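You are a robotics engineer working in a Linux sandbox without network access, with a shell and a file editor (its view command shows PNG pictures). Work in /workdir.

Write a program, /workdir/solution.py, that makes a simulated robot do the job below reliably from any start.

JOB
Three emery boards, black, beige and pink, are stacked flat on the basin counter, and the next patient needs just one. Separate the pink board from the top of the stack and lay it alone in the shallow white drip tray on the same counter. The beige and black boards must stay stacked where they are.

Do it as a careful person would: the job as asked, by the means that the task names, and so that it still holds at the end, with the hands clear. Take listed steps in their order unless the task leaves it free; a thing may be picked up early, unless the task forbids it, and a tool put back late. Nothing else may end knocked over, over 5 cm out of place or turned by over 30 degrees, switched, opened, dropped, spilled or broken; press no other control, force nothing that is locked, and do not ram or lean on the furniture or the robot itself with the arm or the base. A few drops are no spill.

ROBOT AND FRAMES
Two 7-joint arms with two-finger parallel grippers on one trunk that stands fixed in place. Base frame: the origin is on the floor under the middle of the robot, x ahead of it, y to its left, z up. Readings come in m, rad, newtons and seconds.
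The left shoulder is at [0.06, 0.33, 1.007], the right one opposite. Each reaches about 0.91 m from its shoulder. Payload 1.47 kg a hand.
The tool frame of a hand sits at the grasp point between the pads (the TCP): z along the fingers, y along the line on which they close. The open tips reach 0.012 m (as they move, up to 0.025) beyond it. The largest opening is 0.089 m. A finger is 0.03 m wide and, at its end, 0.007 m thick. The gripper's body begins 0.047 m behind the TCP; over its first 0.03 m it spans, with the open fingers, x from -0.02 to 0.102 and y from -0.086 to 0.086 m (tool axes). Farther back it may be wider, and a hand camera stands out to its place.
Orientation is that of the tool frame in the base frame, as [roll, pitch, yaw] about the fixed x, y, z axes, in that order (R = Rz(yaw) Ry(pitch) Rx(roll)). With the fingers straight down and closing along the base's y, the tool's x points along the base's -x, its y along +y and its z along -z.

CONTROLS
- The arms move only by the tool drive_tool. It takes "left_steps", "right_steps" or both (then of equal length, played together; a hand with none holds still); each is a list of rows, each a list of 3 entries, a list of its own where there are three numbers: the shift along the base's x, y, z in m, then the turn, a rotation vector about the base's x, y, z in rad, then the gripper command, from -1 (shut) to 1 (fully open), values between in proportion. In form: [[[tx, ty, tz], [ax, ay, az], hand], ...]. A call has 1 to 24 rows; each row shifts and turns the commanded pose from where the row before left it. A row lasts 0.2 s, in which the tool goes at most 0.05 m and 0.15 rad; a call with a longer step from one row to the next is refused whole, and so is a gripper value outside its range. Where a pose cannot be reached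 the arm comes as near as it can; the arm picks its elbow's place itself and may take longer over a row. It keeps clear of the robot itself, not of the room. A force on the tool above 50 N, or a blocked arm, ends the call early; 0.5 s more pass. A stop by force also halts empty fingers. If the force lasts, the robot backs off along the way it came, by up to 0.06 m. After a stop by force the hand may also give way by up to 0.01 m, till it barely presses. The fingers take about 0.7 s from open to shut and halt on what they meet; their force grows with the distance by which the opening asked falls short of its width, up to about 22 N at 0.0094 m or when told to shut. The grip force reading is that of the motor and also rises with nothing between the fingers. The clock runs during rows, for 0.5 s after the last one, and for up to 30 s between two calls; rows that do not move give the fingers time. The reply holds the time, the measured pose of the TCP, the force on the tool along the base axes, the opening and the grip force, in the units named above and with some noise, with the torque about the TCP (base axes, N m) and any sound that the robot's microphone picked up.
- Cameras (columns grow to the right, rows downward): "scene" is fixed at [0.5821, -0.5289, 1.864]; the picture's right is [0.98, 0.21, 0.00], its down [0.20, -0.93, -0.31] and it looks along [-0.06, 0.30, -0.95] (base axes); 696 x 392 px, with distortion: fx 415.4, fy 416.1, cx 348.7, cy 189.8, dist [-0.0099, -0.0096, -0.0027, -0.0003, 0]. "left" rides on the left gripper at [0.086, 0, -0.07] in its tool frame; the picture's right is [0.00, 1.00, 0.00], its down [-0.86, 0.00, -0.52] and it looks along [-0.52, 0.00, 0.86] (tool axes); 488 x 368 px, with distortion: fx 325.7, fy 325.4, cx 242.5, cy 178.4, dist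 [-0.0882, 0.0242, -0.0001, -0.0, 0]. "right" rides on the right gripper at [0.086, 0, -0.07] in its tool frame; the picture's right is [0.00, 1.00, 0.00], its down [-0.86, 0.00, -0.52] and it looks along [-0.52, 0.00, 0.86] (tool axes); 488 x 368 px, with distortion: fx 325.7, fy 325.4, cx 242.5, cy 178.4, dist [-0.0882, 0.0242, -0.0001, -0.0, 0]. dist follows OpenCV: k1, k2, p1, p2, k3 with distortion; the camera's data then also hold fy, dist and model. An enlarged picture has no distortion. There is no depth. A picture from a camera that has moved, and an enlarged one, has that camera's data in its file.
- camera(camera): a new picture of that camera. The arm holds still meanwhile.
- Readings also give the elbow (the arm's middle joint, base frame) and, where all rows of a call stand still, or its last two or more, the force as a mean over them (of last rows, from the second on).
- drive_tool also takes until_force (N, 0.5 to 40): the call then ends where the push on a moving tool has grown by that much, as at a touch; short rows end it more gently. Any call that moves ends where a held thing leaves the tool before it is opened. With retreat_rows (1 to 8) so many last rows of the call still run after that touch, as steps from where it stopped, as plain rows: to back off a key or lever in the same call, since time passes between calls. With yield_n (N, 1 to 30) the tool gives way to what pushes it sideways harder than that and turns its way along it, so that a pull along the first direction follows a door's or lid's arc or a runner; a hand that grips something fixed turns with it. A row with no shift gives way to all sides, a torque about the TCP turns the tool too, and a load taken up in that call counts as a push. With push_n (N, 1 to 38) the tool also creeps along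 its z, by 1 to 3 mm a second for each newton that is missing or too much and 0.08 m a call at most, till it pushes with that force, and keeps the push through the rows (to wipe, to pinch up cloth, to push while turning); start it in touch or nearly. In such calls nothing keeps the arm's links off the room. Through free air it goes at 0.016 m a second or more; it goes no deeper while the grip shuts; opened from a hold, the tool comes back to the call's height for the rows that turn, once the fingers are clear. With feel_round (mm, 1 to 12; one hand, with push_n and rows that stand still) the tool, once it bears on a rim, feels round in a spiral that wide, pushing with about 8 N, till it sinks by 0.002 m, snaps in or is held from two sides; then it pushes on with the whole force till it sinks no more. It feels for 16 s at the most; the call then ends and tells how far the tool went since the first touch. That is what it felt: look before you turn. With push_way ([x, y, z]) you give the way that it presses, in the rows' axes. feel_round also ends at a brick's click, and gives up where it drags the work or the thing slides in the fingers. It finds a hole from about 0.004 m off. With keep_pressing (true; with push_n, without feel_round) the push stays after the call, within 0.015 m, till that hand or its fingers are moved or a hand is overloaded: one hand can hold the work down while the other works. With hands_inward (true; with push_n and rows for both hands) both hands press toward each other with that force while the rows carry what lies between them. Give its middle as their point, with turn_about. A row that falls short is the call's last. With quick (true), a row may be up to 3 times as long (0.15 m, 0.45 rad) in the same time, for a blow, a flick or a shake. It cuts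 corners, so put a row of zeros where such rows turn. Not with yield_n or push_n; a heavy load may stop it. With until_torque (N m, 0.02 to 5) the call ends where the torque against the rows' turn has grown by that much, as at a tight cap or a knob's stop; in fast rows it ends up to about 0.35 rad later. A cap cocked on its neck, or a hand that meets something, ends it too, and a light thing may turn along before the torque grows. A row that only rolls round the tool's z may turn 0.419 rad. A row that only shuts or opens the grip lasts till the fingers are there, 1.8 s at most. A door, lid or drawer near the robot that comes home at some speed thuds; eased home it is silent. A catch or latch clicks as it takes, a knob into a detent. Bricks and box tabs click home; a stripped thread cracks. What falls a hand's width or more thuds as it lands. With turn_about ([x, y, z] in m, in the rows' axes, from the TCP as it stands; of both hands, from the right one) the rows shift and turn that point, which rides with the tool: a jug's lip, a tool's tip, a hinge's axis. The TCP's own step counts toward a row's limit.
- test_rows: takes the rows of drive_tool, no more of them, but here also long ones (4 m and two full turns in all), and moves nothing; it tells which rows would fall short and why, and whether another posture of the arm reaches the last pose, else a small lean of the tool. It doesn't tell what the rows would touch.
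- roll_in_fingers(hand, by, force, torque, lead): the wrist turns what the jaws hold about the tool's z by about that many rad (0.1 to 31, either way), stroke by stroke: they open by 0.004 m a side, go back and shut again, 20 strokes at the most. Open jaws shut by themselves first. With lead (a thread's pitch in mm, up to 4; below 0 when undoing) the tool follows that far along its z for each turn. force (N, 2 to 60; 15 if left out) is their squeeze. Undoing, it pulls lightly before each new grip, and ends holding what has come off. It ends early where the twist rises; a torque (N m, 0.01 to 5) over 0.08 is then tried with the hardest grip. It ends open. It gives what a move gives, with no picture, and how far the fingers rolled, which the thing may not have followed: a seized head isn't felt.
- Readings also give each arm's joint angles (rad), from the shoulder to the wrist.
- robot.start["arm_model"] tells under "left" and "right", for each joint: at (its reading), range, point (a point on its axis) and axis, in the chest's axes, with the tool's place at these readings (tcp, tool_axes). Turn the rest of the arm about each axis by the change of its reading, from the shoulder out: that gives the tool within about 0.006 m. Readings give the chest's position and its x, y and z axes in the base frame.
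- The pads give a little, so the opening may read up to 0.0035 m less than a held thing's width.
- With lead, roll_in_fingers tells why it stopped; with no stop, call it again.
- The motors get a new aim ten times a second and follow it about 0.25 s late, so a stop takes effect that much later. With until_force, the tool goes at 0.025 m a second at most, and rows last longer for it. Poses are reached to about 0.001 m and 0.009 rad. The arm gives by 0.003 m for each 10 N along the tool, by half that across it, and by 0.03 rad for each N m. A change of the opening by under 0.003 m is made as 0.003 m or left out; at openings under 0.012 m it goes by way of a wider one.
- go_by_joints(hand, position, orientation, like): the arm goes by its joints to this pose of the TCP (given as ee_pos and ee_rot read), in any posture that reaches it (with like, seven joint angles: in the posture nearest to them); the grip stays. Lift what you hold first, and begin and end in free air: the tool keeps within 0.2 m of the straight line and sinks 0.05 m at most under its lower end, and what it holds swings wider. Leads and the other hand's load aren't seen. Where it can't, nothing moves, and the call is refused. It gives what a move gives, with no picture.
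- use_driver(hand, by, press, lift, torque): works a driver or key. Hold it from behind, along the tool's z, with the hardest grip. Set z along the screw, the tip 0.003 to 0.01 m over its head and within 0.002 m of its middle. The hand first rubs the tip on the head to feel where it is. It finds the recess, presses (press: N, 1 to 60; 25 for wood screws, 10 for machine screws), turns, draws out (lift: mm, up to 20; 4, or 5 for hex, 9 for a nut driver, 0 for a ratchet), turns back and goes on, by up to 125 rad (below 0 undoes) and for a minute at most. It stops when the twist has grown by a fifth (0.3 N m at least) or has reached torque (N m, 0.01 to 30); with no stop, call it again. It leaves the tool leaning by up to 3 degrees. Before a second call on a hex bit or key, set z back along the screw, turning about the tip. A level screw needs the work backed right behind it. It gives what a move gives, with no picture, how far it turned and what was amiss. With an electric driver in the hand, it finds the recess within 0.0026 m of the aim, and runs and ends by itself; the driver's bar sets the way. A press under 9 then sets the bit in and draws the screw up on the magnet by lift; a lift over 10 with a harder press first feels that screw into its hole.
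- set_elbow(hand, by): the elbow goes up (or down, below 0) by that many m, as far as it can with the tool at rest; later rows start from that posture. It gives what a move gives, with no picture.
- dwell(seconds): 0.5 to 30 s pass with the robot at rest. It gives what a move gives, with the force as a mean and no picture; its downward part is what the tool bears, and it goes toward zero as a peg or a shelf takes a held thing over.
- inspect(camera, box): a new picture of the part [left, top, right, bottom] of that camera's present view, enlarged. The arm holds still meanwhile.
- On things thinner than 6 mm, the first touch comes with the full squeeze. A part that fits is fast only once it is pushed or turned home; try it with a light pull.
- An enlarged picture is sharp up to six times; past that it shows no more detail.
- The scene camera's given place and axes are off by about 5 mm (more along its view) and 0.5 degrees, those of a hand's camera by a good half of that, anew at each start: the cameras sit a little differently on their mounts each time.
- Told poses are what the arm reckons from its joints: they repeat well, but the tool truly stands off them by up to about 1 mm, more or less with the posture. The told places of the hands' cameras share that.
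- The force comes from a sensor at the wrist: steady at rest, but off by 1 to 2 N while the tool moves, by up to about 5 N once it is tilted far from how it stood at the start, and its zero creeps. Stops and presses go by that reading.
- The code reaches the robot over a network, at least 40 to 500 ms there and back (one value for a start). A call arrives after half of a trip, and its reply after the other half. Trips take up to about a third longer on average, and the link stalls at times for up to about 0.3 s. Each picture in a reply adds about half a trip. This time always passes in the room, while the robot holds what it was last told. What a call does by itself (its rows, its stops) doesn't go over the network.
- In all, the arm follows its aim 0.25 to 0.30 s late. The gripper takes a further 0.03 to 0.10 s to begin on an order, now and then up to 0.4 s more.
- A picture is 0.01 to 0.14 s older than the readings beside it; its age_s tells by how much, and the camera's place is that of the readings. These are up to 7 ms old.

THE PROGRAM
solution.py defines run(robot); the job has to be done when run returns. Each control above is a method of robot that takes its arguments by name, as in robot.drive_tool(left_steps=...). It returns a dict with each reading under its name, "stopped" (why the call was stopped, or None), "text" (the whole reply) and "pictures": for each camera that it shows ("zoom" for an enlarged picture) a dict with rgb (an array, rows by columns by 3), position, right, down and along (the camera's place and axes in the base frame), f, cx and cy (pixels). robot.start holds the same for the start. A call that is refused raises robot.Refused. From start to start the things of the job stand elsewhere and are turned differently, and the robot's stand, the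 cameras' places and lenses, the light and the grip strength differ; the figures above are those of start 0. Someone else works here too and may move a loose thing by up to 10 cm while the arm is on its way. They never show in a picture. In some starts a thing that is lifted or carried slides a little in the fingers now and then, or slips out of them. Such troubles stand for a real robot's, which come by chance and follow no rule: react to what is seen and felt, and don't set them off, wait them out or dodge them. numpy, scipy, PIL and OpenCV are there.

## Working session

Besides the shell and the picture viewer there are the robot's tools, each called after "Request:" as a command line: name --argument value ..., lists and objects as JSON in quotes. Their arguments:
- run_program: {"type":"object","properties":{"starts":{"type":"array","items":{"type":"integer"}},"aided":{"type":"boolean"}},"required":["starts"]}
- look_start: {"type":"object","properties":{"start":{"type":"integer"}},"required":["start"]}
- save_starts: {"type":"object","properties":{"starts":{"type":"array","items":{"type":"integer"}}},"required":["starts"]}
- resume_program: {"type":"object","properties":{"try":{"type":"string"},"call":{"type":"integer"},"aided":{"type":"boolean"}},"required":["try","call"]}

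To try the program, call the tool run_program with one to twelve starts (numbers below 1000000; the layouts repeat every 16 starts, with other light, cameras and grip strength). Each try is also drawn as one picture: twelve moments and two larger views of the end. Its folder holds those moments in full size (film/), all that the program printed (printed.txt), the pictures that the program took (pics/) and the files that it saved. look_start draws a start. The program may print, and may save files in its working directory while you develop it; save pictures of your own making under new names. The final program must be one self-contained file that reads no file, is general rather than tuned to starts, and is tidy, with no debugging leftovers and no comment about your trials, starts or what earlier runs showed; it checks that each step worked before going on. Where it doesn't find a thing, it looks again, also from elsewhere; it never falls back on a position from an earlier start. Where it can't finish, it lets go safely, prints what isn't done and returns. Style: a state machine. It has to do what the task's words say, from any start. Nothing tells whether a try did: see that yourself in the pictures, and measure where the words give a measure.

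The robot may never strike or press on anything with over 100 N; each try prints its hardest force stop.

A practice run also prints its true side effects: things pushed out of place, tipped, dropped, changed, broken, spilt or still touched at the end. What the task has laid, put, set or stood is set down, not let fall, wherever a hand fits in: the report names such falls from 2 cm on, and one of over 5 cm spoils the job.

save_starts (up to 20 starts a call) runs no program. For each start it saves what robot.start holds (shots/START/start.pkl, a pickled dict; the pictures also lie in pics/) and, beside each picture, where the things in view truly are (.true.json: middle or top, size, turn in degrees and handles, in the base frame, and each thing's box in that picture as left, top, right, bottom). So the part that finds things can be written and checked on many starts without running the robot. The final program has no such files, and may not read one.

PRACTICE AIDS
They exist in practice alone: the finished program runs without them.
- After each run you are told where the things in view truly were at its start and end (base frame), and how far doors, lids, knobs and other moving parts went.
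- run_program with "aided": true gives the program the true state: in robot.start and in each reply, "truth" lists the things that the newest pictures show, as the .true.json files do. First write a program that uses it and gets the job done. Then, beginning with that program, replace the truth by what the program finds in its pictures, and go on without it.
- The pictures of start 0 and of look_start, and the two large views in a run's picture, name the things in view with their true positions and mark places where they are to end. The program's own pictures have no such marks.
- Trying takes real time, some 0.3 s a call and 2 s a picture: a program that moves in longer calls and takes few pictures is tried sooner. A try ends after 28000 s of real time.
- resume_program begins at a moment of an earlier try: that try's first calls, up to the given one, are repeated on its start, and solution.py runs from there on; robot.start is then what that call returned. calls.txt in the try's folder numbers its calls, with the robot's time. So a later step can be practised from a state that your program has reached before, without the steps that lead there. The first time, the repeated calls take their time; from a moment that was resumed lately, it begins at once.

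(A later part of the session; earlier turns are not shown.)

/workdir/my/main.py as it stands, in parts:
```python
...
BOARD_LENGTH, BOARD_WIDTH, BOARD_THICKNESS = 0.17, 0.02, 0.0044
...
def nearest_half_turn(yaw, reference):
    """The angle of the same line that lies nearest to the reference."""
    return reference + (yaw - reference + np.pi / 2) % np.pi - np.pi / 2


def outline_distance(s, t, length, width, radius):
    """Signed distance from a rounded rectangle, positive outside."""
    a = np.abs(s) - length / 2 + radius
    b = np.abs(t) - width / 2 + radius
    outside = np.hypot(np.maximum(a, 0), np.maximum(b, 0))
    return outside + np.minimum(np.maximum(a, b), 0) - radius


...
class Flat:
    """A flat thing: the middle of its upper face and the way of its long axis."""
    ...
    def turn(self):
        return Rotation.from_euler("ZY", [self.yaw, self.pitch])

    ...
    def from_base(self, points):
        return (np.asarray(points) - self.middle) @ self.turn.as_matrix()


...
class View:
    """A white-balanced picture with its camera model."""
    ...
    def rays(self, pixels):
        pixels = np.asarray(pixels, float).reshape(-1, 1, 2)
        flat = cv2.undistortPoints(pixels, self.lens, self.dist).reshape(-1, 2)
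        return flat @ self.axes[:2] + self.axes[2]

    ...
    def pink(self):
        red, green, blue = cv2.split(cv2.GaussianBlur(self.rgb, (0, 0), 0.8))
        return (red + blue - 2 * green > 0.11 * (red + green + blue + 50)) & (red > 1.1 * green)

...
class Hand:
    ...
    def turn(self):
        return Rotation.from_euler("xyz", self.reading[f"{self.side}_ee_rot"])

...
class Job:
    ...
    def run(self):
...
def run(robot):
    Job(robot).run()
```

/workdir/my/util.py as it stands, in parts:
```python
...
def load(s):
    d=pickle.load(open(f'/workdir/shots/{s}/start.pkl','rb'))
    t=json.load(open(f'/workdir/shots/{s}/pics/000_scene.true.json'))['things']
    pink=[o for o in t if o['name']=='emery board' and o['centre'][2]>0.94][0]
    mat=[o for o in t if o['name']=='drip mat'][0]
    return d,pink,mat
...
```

View /workdir/my/refl.png

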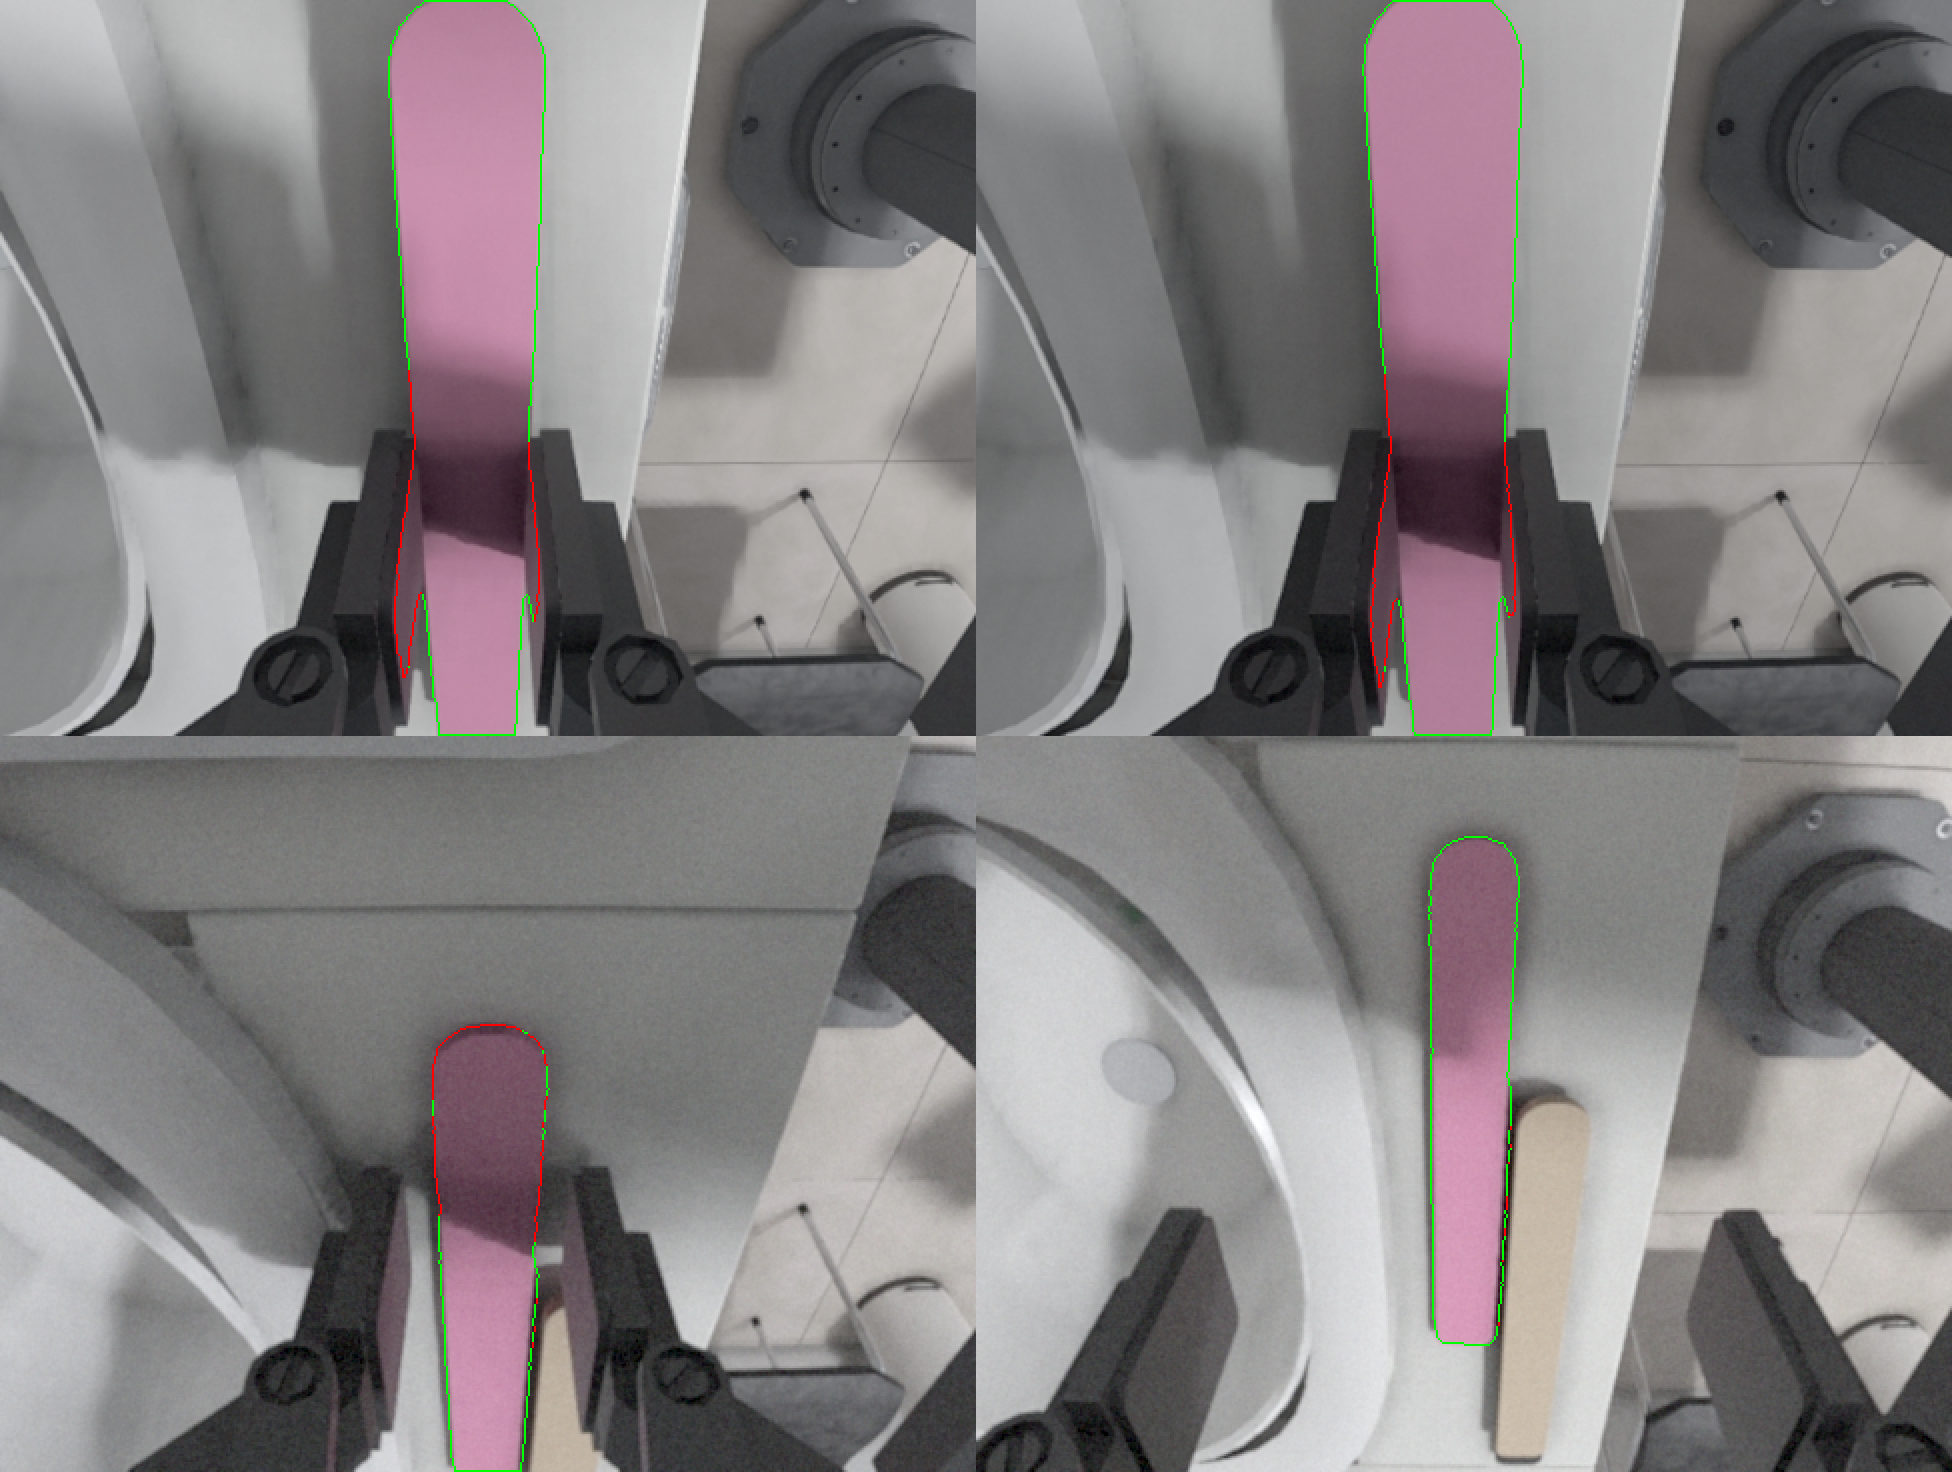

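```bash
cd /workdir/my && nproc && cat > cmp.py <<'E'
import sys,glob,pickle,os
os.environ['OMP_NUM_THREADS']='1'
import main
from main import *
from multiprocessing import Pool
np.set_printoptions(precision=2, suppress=True,linewidth=200)
def outl(v,mode):
    mask=v.pink()
    if mode=='adapt':
        r,g,b=cv2.split(cv2.GaussianBlur(v.rgb,(0,0),0.8));c=(r+b-2*g)/(r+g+b+50)
        if mask.any(): mask&=c>0.6*np.median(c[mask])
    cs,_=cv2.findContours(mask.astype(np.uint8), cv2.RETR_EXTERNAL, cv2.CHAIN_APPROX_NONE)
    if not cs: return None
    p=max(cs,key=cv2.contourArea)[:,0]
    keep=((p>0)&(p<np.array(mask.shape[::-1])-1)).all(1)
    if mode=='old':
        l=cv2.dilate(v.grey,np.ones((5,5),np.uint8))[p[:,1],p[:,0]];keep&=l>0.45*np.percentile(l,80)
    return v.rays(p[keep])
def fit(view,rays,guess):
    def misfit(p):
        board = Flat(p[:3], p[3], p[4])
        eye, local = board.from_base(view.place), rays @ board.turn.as_matrix()
        depth = -eye[2] / local[:, 2]
        s, t, _ = (eye + local * depth[:, None]).T
        radius = np.clip(np.where(s > 0, p[6], p[7]), 0, BOARD_WIDTH / 2)
        gap = outline_distance(s, t, BOARD_LENGTH, BOARD_WIDTH, radius)
        return gap * view.lens[0, 0] / depth - p[5]
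    def cost(p):
        pixels = misfit(p)
        softened = np.sign(pixels) * np.sqrt(np.log1p(pixels ** 2))
        return np.concatenate([softened * np.sqrt(300 / len(rays)), (p - start) / doubt])
    start = np.array([*guess.middle, guess.yaw, guess.pitch, 0.0, 0.006, 0.006])
    doubt = np.array([0.03, 0.03, .005, 0.2, 0.05, 0.7, 0.004, 0.004])
    best = optimize.least_squares(cost, start, x_scale=doubt, max_nfev=150).x
    return best,np.mean(np.abs(misfit(best))<2)
def one(run):
    out=[]
    for i,(st,cam,r,last) in enumerate(pickle.load(open(run,'rb'))[:24]):
        T=[o for o in r.get('truth',[]) if o['name']=='emery board']
        if not T or cam!='right' or st in('approach','survey','check_stack'): continue
        v=View(r['pictures'][cam]);t=T[0];e=Flat(np.array(t['centre'])+[0,0,.0022],nearest_half_turn(np.radians(t['yaw']),r['right_ee_rot'][2] if 'right_ee_rot' in r else last['right_ee_rot'][2]))
        row=[]
        for mode in('old','none','adapt'):
            b,q=fit(v,outl(v,mode),e);row.append([*(e.from_base(b[:3])*1000),np.degrees(b[3]-e.yaw),np.degrees(b[4]),b[5],q])
        out.append((run.split('/')[-2],i,st,t.get('tilt'),np.array(row)))
    return out
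if __name__=='__main__':
    runs=sorted(sum([glob.glob(f'/workdir/runs/{p}*/log.pkl') for p in sys.argv[1:]],[]))
    R=sum(Pool().map(one,runs),[]);pickle.dump(R,open('cmp.pkl','wb'))
    A=np.array([r[-1] for r in R]);print(len(R))
    for k,m in enumerate(('old','none','adapt')):
        print(m);print(np.percentile(A[:,k],[0,2,10,50,90,98,100],axis=0))
E
time python cmp.py 008 009 010 012 013 014
```

```text
2
253
old
[[ -6.8   -3.43 -11.61  -0.86  -5.02  -1.6    0.77]
 [ -3.67  -3.13  -7.32  -0.65  -1.43  -0.58   0.8 ]
 [ -2.83  -2.58  -6.05  -0.49  -0.43  -0.38   0.87]
 [  0.14  -0.36  -2.08  -0.08   0.21   0.05   0.98]
 [  3.5    2.4    1.86   0.39   1.14   0.35   1.  ]
 [  7.74   3.36   2.75   0.68   3.01   0.92   1.  ]
 [  8.42   3.6    3.41   1.15   4.14   2.15   1.  ]]
none
[[ -8.04  -3.46 -12.74  -0.87  -5.07  -1.67   0.57]
 [ -3.78  -3.14  -7.46  -0.65  -1.31  -0.51   0.72]
 [ -2.9   -2.58  -6.03  -0.51  -0.39  -0.29   0.76]
 [ -0.11  -0.36  -2.05  -0.08   0.3    0.03   0.94]
 [  3.43   2.45   2.09   0.38   1.36   0.35   1.  ]
 [  7.52   3.34   2.9    0.66   4.25   0.95   1.  ]
 [  8.41   3.59   3.45   1.26   5.64   2.27   1.  ]]
adapt
[[ -7.43  -3.47 -11.97  -0.84  -4.95  -1.68   0.61]
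 [ -3.89  -3.12  -7.72  -0.65  -1.33  -0.82   0.79]
 [ -3.    -2.55  -6.45  -0.5   -0.51  -0.57   0.83]
 [ -0.33  -0.37  -2.53  -0.08   0.27  -0.26   0.98]
 [  3.46   2.54   1.46   0.39   1.42   0.09   1.  ]
 [  7.54   3.35   2.71   0.68   4.57   0.64   1.  ]
 [  8.3    3.59   3.22   1.23   5.65   1.8    1.  ]]
real	0m9.407s
user	0m15.233s
sys	0m1.047s
```

```bash
cd /workdir/my && python - <<'E'
import pickle,numpy as np
np.set_printoptions(precision=2, suppress=True,linewidth=200)
R=pickle.load(open('cmp.pkl','rb'))
for r in R:
    a=r[-1]
    if abs(a[0,4]-a[1,4])>0.7 or a[1,6]<0.72 or abs(a[0,4])>1.5: print(r[:4],a[0],a[1])
E
```

```text
('010_start1', 9, 'carry', 2) [ 0.37 -0.36 -3.45 -0.3  -2.01 -0.43  0.99] [ 0.36 -0.38 -3.19 -0.29 -1.86 -0.39  0.92]
('010_start1', 11, 'carry', 2) [ 0.4  -0.2  -3.64 -0.27 -1.98 -0.45  0.99] [ 0.4  -0.22 -3.41 -0.26 -1.84 -0.42  0.92]
('010_start15', 5, 'lift', 0) [-3.02 -2.54 -3.04 -0.04  0.06  0.26  0.93] [ 1.83 -2.52 -1.57 -0.05  0.89 -0.1   0.74]
('010_start8', 17, 'line_up', 5) [ 2.04 -2.07 -1.75 -0.34 -4.86  0.23  1.  ] [ 1.88 -2.07 -1.89 -0.34 -4.85  0.26  1.  ]
('010_start8', 18, 'feel_height', 5) [ 1.58 -2.63 -1.93 -0.38 -5.02  0.09  1.  ] [ 1.58 -2.64 -1.83 -0.37 -5.07  0.03  1.  ]
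('010_start9', 12, 'line_up', 2) [ 3.68 -2.12 -5.86 -0.13  1.62  0.1   1.  ] [ 3.73 -2.14 -5.73 -0.12  1.57  0.02  1.  ]
('010_start9', 13, 'feel_height', 2) [ 4.   -2.39 -6.14  0.1   1.58  0.16  1.  ] [ 4.02 -2.41 -5.95  0.11  1.49  0.04  1.  ]
('012_start23', 3, 'line_up', 0) [-1.89  0.84 -4.01  0.03  0.04  0.22  1.  ] [-1.99  0.78 -5.66 -0.08  1.08  0.38  1.  ]
('012_start23', 5, 'lift', 1) [-1.14  0.47 -3.46 -0.04  1.86 -0.17  0.95] [-1.32  0.48 -2.53 -0.06  1.8  -0.14  0.72]
('013_start1', 5, 'lift', 1) [ 0.37 -0.3  -3.03 -0.31 -0.1  -0.29  0.94] [ 0.23 -0.26 -2.82 -0.34  0.31 -0.24  0.71]
('013_start1', 19, 'line_up', 0) [ 0.21  0.67 -1.21 -0.1   3.02  0.03  1.  ] [-0.86  0.66 -1.36 -0.24  4.3   0.05  1.  ]
('013_start1', 20, 'feel_height', 0) [ 0.9   0.99 -1.27 -0.15  2.11 -0.02  1.  ] [ 0.36  0.99 -1.32 -0.27  2.78 -0.02  1.  ]
('013_start22', 15, 'feel_height', 0) [ 7.3  -0.39 -1.04  0.46  2.32  0.01  0.96] [-3.32 -0.41 -5.55  0.43  0.58  0.95  1.  ]
('013_start22', 19, 'line_up', 0) [-2.36 -0.47 -0.01  0.62  2.75  0.14  1.  ] [-3.19 -0.53 -0.2   0.54  4.07  0.17  1.  ]
('013_start22', 20, 'feel_height', 0) [-6.04 -0.62 -8.2   0.5   1.76  1.65  1.  ] [-6.17 -0.63 -8.4   0.5   1.85  1.63  1.  ]
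('013_start7', 5, 'lift', 1) [ 1.42  3.17 -3.19 -0.19  1.65 -0.26  0.98] [ 1.21  3.2  -2.96 -0.21  2.11 -0.19  0.73]
('014_start0', 9, 'line_up', 27) [-2.72  0.98 -3.96 -0.17  2.31 -0.36  0.95] [-1.17  0.98 -3.85 -0.16  2.62 -0.39  0.91]
('014_start0', 10, 'feel_height', 0) [ 3.01  0.92  0.54 -0.29 -0.51  0.02  0.97] [-0.23  1.   -0.17 -0.1   2.83  0.05  1.  ]
('014_start0', 15, 'feel_height', 0) [-0.02  0.94 -0.02 -0.09  1.16  0.06  0.98] [-0.34  0.95 -0.26 -0.02  3.01  0.1   0.97]
('014_start0', 16, 'lift', 0) [0.73 0.41 1.62 0.55 2.56 0.25 0.79] [-0.73  0.45  2.09  0.07  4.58  0.34  0.58]
('014_start0', 17, 'draw_clear', 1) [-3.56  1.51 -1.38  1.13  4.1   0.06  0.97] [-1.09  1.64 -0.91  0.34  2.99 -0.01  0.86]
('014_start1', 9, 'line_up', 27) [ 2.84  0.81 -5.99  0.1  -1.51 -0.88  1.  ] [ 2.    0.81 -5.65  0.07 -1.32 -0.91  0.96]
('014_start1', 10, 'feel_height', 0) [ 1.4   1.09 -0.94 -0.01  1.48 -0.02  1.  ] [ 0.17  1.12 -1.01 -0.21  2.83  0.01  1.  ]
('014_start1', 11, 'lift', 0) [ 2.97  0.76 -1.46  0.06 -0.12 -0.15  0.87] [ 0.87  0.8  -1.17 -0.24  2.34 -0.06  0.57]
('014_start1', 12, 'draw_clear', 0) [ 1.72  0.47 -1.88 -0.16  1.74 -0.11  0.91] [ 1.61  0.51 -1.41 -0.25  2.15 -0.08  0.61]
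('014_start2', 9, 'line_up', 0) [-2.27 -1.   -0.84 -0.46  4.14  0.13  0.99] [-3.37 -0.97 -1.08 -0.51  5.01  0.14  1.  ]
('014_start2', 16, 'line_up', 0) [-2.44 -1.02 -0.91 -0.46  4.08  0.13  0.98] [-2.75 -1.01 -0.91 -0.49  4.26  0.1   0.98]
('014_start2', 17, 'feel_height', 0) [ -6.8   -1.61 -11.61   0.46   2.24   2.15   0.98] [ -8.04  -1.58 -12.74   0.48   2.57   2.27   0.98]
('014_start2', 21, 'line_up', 0) [-2.08 -1.67 -0.42  0.46  4.13  0.17  0.95] [-3.57 -1.72 -0.38  0.46  5.64  0.23  0.95]
('014_start22', 10, 'feel_height', 0) [ 2.74 -0.62  1.24  1.15  3.42  0.32  1.  ] [-2.17 -0.74  1.8   1.26  5.47  0.37  1.  ]
('014_start22', 15, 'feel_height', 0) [-0.86 -0.37 -1.76  0.07  0.76 -0.15  1.  ] [-1.15 -0.36 -1.52  0.02  2.09 -0.14  1.  ]
('014_start22', 20, 'feel_height', 0) [-0.42 -0.42 -2.16  0.16  0.3  -0.21  1.  ] [-1.33 -0.42 -1.9   0.16  1.99 -0.2   1.  ]
```

```bash
cd /workdir/my && python - <<'E'
import re
s=open('cmp.py').read()
s=s.replace("""c=(r+b-2*g)/(r+g+b+50)
        if mask.any(): mask&=c>0.6*np.median(c[mask])""","""c=(r+b-2*g)
        K=np.ones((7,7),np.uint8);k=np.ones((5,5),np.uint8)
        m=mask.astype(np.uint8)
        mask=(cv2.erode(m,k)>0)|((cv2.dilate(m,k)>0)&(c>0.5*cv2.dilate(c,K)))""")
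open('cmp.py','w').write(s)
E
python cmp.py 008 009 010 012 013 014; python - <<'E'
import pickle,numpy as np
np.set_printoptions(precision=2, suppress=True,linewidth=200)
R=pickle.load(open('/workdir/my/cmp.pkl','rb'))
for r in R:
    a=r[-1]
    if abs(a[2,4])>1.2 or a[2,6]<0.72 or abs(a[1,4])>1.5: print(r[:4],a[1],a[2])
E
```

```text
253
old
[[ -6.8   -3.43 -11.61  -0.86  -5.02  -1.6    0.77]
 [ -3.67  -3.13  -7.32  -0.65  -1.43  -0.58   0.8 ]
 [ -2.83  -2.58  -6.05  -0.49  -0.43  -0.38   0.87]
 [  0.14  -0.36  -2.08  -0.08   0.21   0.05   0.98]
 [  3.5    2.4    1.86   0.39   1.14   0.35   1.  ]
 [  7.74   3.36   2.75   0.68   3.01   0.92   1.  ]
 [  8.42   3.6    3.41   1.15   4.14   2.15   1.  ]]
none
[[ -8.04  -3.46 -12.74  -0.87  -5.07  -1.67   0.57]
 [ -3.78  -3.14  -7.46  -0.65  -1.31  -0.51   0.72]
 [ -2.9   -2.58  -6.03  -0.51  -0.39  -0.29   0.76]
 [ -0.11  -0.36  -2.05  -0.08   0.3    0.03   0.94]
 [  3.43   2.45   2.09   0.38   1.36   0.35   1.  ]
 [  7.52   3.34   2.9    0.66   4.25   0.95   1.  ]
 [  8.41   3.59   3.45   1.26   5.64   2.27   1.  ]]
adapt
[[-3.77 -3.67 -8.1  -0.75 -5.32 -2.5   0.5 ]
 [-3.41 -3.27 -6.39 -0.69 -2.18 -1.37  0.66]
 [-2.69 -2.7  -4.91 -0.45 -0.72 -0.65  0.72]
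 [ 0.09 -0.37 -2.68 -0.05 -0.01 -0.38  0.95]
 [ 3.59  2.32  1.77  0.38  0.61 -0.09  1.  ]
 [ 7.68  3.2   3.18  0.7   1.17  0.11  1.  ]
 [ 8.34  3.36  4.29  0.92  1.69  0.22  1.  ]]
('008_start13', 5, 'lift', 0) [3.2  1.48 2.67 0.05 0.11 0.17 0.73] [ 2.96  1.35  0.93  0.08 -0.21  0.22  0.7 ]
('008_start13', 11, 'lift', 0) [ 3.07  1.79  2.73  0.02 -0.01  0.17  0.73] [ 2.91  1.66  1.54  0.04 -0.2   0.08  0.7 ]
('008_start13', 17, 'lift', 0) [ 3.64  1.88  2.32 -0.03  0.13  0.15  0.74] [ 3.42  1.77  0.62 -0.01 -0.14  0.2   0.7 ]
('008_start13', 23, 'lift', 0) [ 3.43  1.65  2.37 -0.02 -0.02  0.15  0.73] [ 3.34  1.51  1.19  0.   -0.13  0.07  0.7 ]
('008_start6', 20, 'lift', 2) [-0.39 -3.44 -1.19  0.95  1.19 -0.27  0.78] [-0.51 -3.55 -1.93  0.92  1.69 -0.29  0.72]
('009_start13', 5, 'lift', 1) [ 2.5   2.01  2.86 -0.2   1.16  0.22  0.73] [ 2.5   1.87  1.76 -0.16  0.47  0.13  0.71]
('009_start7', 5, 'lift', 1) [ 1.25  2.7  -2.98 -0.55  0.22 -0.29  0.72] [ 1.28  2.61 -4.43 -0.45 -0.55 -0.44  0.66]
('009_start7', 7, 'draw_off', 1) [ 0.7   2.47 -3.29 -0.53 -0.64 -0.34  0.9 ] [ 0.85  2.44 -3.89 -0.55 -1.24 -0.43  0.84]
('010_start1', 5, 'lift', 0) [ 0.58 -0.13 -3.27 -0.58  0.9  -0.23  0.72] [ 0.56 -0.34 -4.23 -0.53  0.41 -0.34  0.69]
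('010_start1', 7, 'draw_off', 2) [ 0.65  0.45 -1.79 -0.58 -0.58 -0.2   0.8 ] [ 1.01  0.2  -2.97 -0.39 -1.98 -0.37  0.76]
('010_start1', 9, 'carry', 2) [ 0.36 -0.38 -3.19 -0.29 -1.86 -0.39  0.92] [ 0.38 -0.48 -3.13 -0.26 -1.75 -0.37  0.84]
('010_start1', 11, 'carry', 2) [ 0.4  -0.22 -3.41 -0.26 -1.84 -0.42  0.92] [ 0.3  -0.31 -3.36 -0.23 -1.62 -0.39  0.83]
('010_start12', 5, 'lift', 1) [ 3.49 -2.25  1.82 -0.36  0.81  0.16  0.74] [ 3.49 -2.37  1.3  -0.28  0.37  0.1   0.71]
('010_start8', 17, 'line_up', 5) [ 1.88 -2.07 -1.89 -0.34 -4.85  0.26  1.  ] [ 2.39 -2.22 -0.55 -0.19 -5.27 -0.51  1.  ]
('010_start8', 18, 'feel_height', 5) [ 1.58 -2.64 -1.83 -0.37 -5.07  0.03  1.  ] [ 1.63 -2.7  -1.23 -0.29 -5.32 -0.46  1.  ]
('010_start9', 12, 'line_up', 2) [ 3.73 -2.14 -5.73 -0.12  1.57  0.02  1.  ] [ 3.84 -2.23 -5.02  0.03  1.26 -0.52  1.  ]
('012_start21', 5, 'lift', 1) [ 1.3  -1.01 -1.35 -0.56 -0.46  0.22  0.75] [ 1.37 -1.18 -1.37 -0.51 -0.5  -0.22  0.71]
('012_start23', 5, 'lift', 1) [-1.32  0.48 -2.53 -0.06  1.8  -0.14  0.72] [-1.21  0.31 -3.66  0.05  0.77 -0.28  0.68]
('012_start26', 5, 'lift', 1) [1.76 1.91 2.09 0.19 0.62 0.4  0.74] [1.59 1.78 2.32 0.26 0.27 0.1  0.71]
('012_start27', 5, 'lift', 0) [ 2.26  0.39 -1.14  0.12  0.73  0.1   0.76] [ 2.37  0.25 -0.67  0.21  0.4  -0.28  0.71]
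('013_start0', 5, 'lift', 0) [-1.63  1.41 -3.82 -0.46  0.43  0.41  0.77] [-1.54  1.22 -3.1  -0.34  0.08 -0.11  0.72]
('013_start1', 5, 'lift', 1) [ 0.23 -0.26 -2.82 -0.34  0.31 -0.24  0.71] [ 0.31 -0.47 -3.77 -0.26 -0.42 -0.35  0.68]
('013_start1', 19, 'line_up', 0) [-0.86  0.66 -1.36 -0.24  4.3   0.05  1.  ] [ 1.06  0.18 -3.6  -0.08  0.96 -0.4   1.  ]
('013_start1', 20, 'feel_height', 0) [ 0.36  0.99 -1.32 -0.27  2.78 -0.02  1.  ] [ 1.23  0.59 -3.45 -0.04  0.41 -0.4   1.  ]
('013_start2', 10, 'feel_height', 0) [-2.81 -0.94 -6.64 -0.4  -0.11  0.12  0.81] [-2.59 -1.15 -3.31 -0.61 -1.86 -1.57  0.8 ]
('013_start2', 14, 'line_up', 0) [-2.52 -0.93 -6.75 -0.29  0.17  0.11  0.99] [-1.31 -0.81 -2.4  -0.41 -1.8  -1.76  1.  ]
('013_start2', 15, 'feel_height', 0) [-3.08 -1.02 -7.02 -0.19  0.2   0.29  0.99] [-2.32 -0.88 -3.4  -0.32 -1.53 -1.4   1.  ]
('013_start2', 19, 'line_up', 0) [-2.67 -1.16 -7.43 -0.27  0.25  0.22  1.  ] [-1.44 -1.03 -2.41 -0.4  -2.09 -1.68  1.  ]
('013_start22', 19, 'line_up', 0) [-3.19 -0.53 -0.2   0.54  4.07  0.17  1.  ] [-1.4  -0.27 -3.23  0.3  -0.4  -0.64  1.  ]
('013_start22', 20, 'feel_height', 0) [-6.17 -0.63 -8.4   0.5   1.85  1.63  1.  ] [-1.94 -0.46 -2.29  0.28 -0.4  -0.76  1.  ]
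('013_start3', 5, 'lift', 1) [ 0.46 -1.91 -0.94 -0.54  0.57  0.28  0.76] [ 0.4  -2.08 -0.55 -0.44  0.28 -0.19  0.71]
('013_start7', 5, 'lift', 1) [ 1.21  3.2  -2.96 -0.21  2.11 -0.19  0.73] [ 1.33  3.05 -4.04 -0.09  1.1  -0.32  0.65]
('013_start7', 11, 'lift', 0) [ 0.81  3.3  -3.23 -0.63  1.56 -0.22  0.79] [ 1.    3.2  -4.63 -0.59  0.13 -0.4   0.74]
('014_start0', 9, 'line_up', 27) [-1.17  0.98 -3.85 -0.16  2.62 -0.39  0.91] [-0.63  0.83 -5.89 -0.22  0.7  -0.74  0.96]
('014_start0', 10, 'feel_height', 0) [-0.23  1.   -0.17 -0.1   2.83  0.05  1.  ] [ 2.1   1.26 -4.11 -0.41 -1.89 -0.68  1.  ]
('014_start0', 14, 'line_up', 0) [ 0.38  1.14  0.07 -0.08  2.08  0.04  0.98] [ 2.9   1.32 -4.03 -0.42 -2.88 -0.79  1.  ]
('014_start0', 15, 'feel_height', 0) [-0.34  0.95 -0.26 -0.02  3.01  0.1   0.97] [ 2.33  1.2  -4.38 -0.35 -2.25 -0.68  1.  ]
('014_start0', 16, 'lift', 0) [-0.73  0.45  2.09  0.07  4.58  0.34  0.58] [ 3.71  0.63 -1.06 -0.24 -2.19 -0.24  0.5 ]
('014_start0', 17, 'draw_clear', 1) [-1.09  1.64 -0.91  0.34  2.99 -0.01  0.86] [ 4.04  1.62 -2.01  0.18 -3.   -0.5   0.62]
('014_start0', 23, 'lift', 0) [-1.36  0.77 -4.1  -0.45  0.29  0.45  0.79] [-1.28  0.76 -3.41 -0.46 -0.05 -0.1   0.72]
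('014_start1', 5, 'lift', 0) [-0.35 -0.19 -2.69 -0.52  0.91 -0.2   0.73] [-0.36 -0.43 -3.75 -0.46  0.33 -0.31  0.7 ]
('014_start1', 9, 'line_up', 27) [ 2.    0.81 -5.65  0.07 -1.32 -0.91  0.96] [ 1.15  0.43 -8.1   0.13 -1.88 -1.29  0.99]
('014_start1', 10, 'feel_height', 0) [ 0.17  1.12 -1.01 -0.21  2.83  0.01  1.  ] [ 1.65  0.61 -3.53  0.07 -0.31 -0.43  0.99]
('014_start1', 11, 'lift', 0) [ 0.87  0.8  -1.17 -0.24  2.34 -0.06  0.57] [ 4.15  0.4  -2.68 -0.14 -2.11 -0.42  0.52]
('014_start1', 12, 'draw_clear', 0) [ 1.61  0.51 -1.41 -0.25  2.15 -0.08  0.61] [ 3.8   0.18 -2.97 -0.2  -1.34 -0.34  0.55]
('014_start2', 9, 'line_up', 0) [-3.37 -0.97 -1.08 -0.51  5.01  0.14  1.  ] [-2.15 -0.86 -4.86 -0.7   1.17 -0.42  0.99]
('014_start2', 16, 'line_up', 0) [-2.75 -1.01 -0.91 -0.49  4.26  0.1   0.98] [-1.94 -0.84 -4.76 -0.71  0.81 -0.44  0.99]
('014_start2', 17, 'feel_height', 0) [ -8.04  -1.58 -12.74   0.48   2.57   2.27   0.98] [-3.41 -1.64 -6.77  0.25  0.5   0.06  0.99]
('014_start2', 21, 'line_up', 0) [-3.57 -1.72 -0.38  0.46  5.64  0.23  0.95] [-2.33 -1.52 -4.49  0.21  1.49 -0.39  0.99]
('014_start22', 10, 'feel_height', 0) [-2.17 -0.74  1.8   1.26  5.47  0.37  1.  ] [-0.89 -0.1  -3.31  0.61  0.71 -0.42  1.  ]
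('014_start22', 15, 'feel_height', 0) [-1.15 -0.36 -1.52  0.02  2.09 -0.14  1.  ] [-1.05 -0.58 -3.56  0.05  0.81 -0.45  0.99]
('014_start22', 20, 'feel_height', 0) [-1.33 -0.42 -1.9   0.16  1.99 -0.2   1.  ] [-0.82 -0.65 -4.06  0.19  0.3  -0.48  1.  ]
```

```bash
cd /workdir/my && cat > refl.py <<'E'
import sys,pickle
from main import *
from PIL import Image
rows=[[],[],[]]
for run,i in (('008_start13',5),('014_start0',16),('014_start1',11),('013_start7',5)):
    L=pickle.load(open(f'/workdir/runs/{run}/log.pkl','rb'))
    st,cam,r,last=L[i];v=View(r['pictures'][cam]);m=v.pink()
    r,g,b=cv2.split(cv2.GaussianBlur(v.rgb,(0,0),0.8));c=(r+b-2*g);n=c/(r+g+b+15)
    rows[0].append((255*(np.clip(v.rgb,0,255)/255)**0.6).astype(np.uint8))
    q=n/np.median(n[m]);print(np.median(n[m]))
    rows[1].append(cv2.applyColorMap((np.clip(q/1.25,0,1)*255).astype(np.uint8),cv2.COLORMAP_JET)[...,::-1])
    K=np.ones((7,7),np.uint8);k=np.ones((5,5),np.uint8)
    m=(m&(q>0.7)).astype(np.uint8)
    mask=(cv2.erode(m,k)>0)|((cv2.dilate(m,k)>0)&(c>0.5*cv2.dilate(c,K)))
    rows[2].append(np.dstack([mask*255,m*255,m*0]).astype(np.uint8))
Image.fromarray(np.vstack([np.hstack(r) for r in rows])).save('refl.png')
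E
python refl.py
```

```text
0.25197992
0.25355548
0.2471773
0.2517584
```

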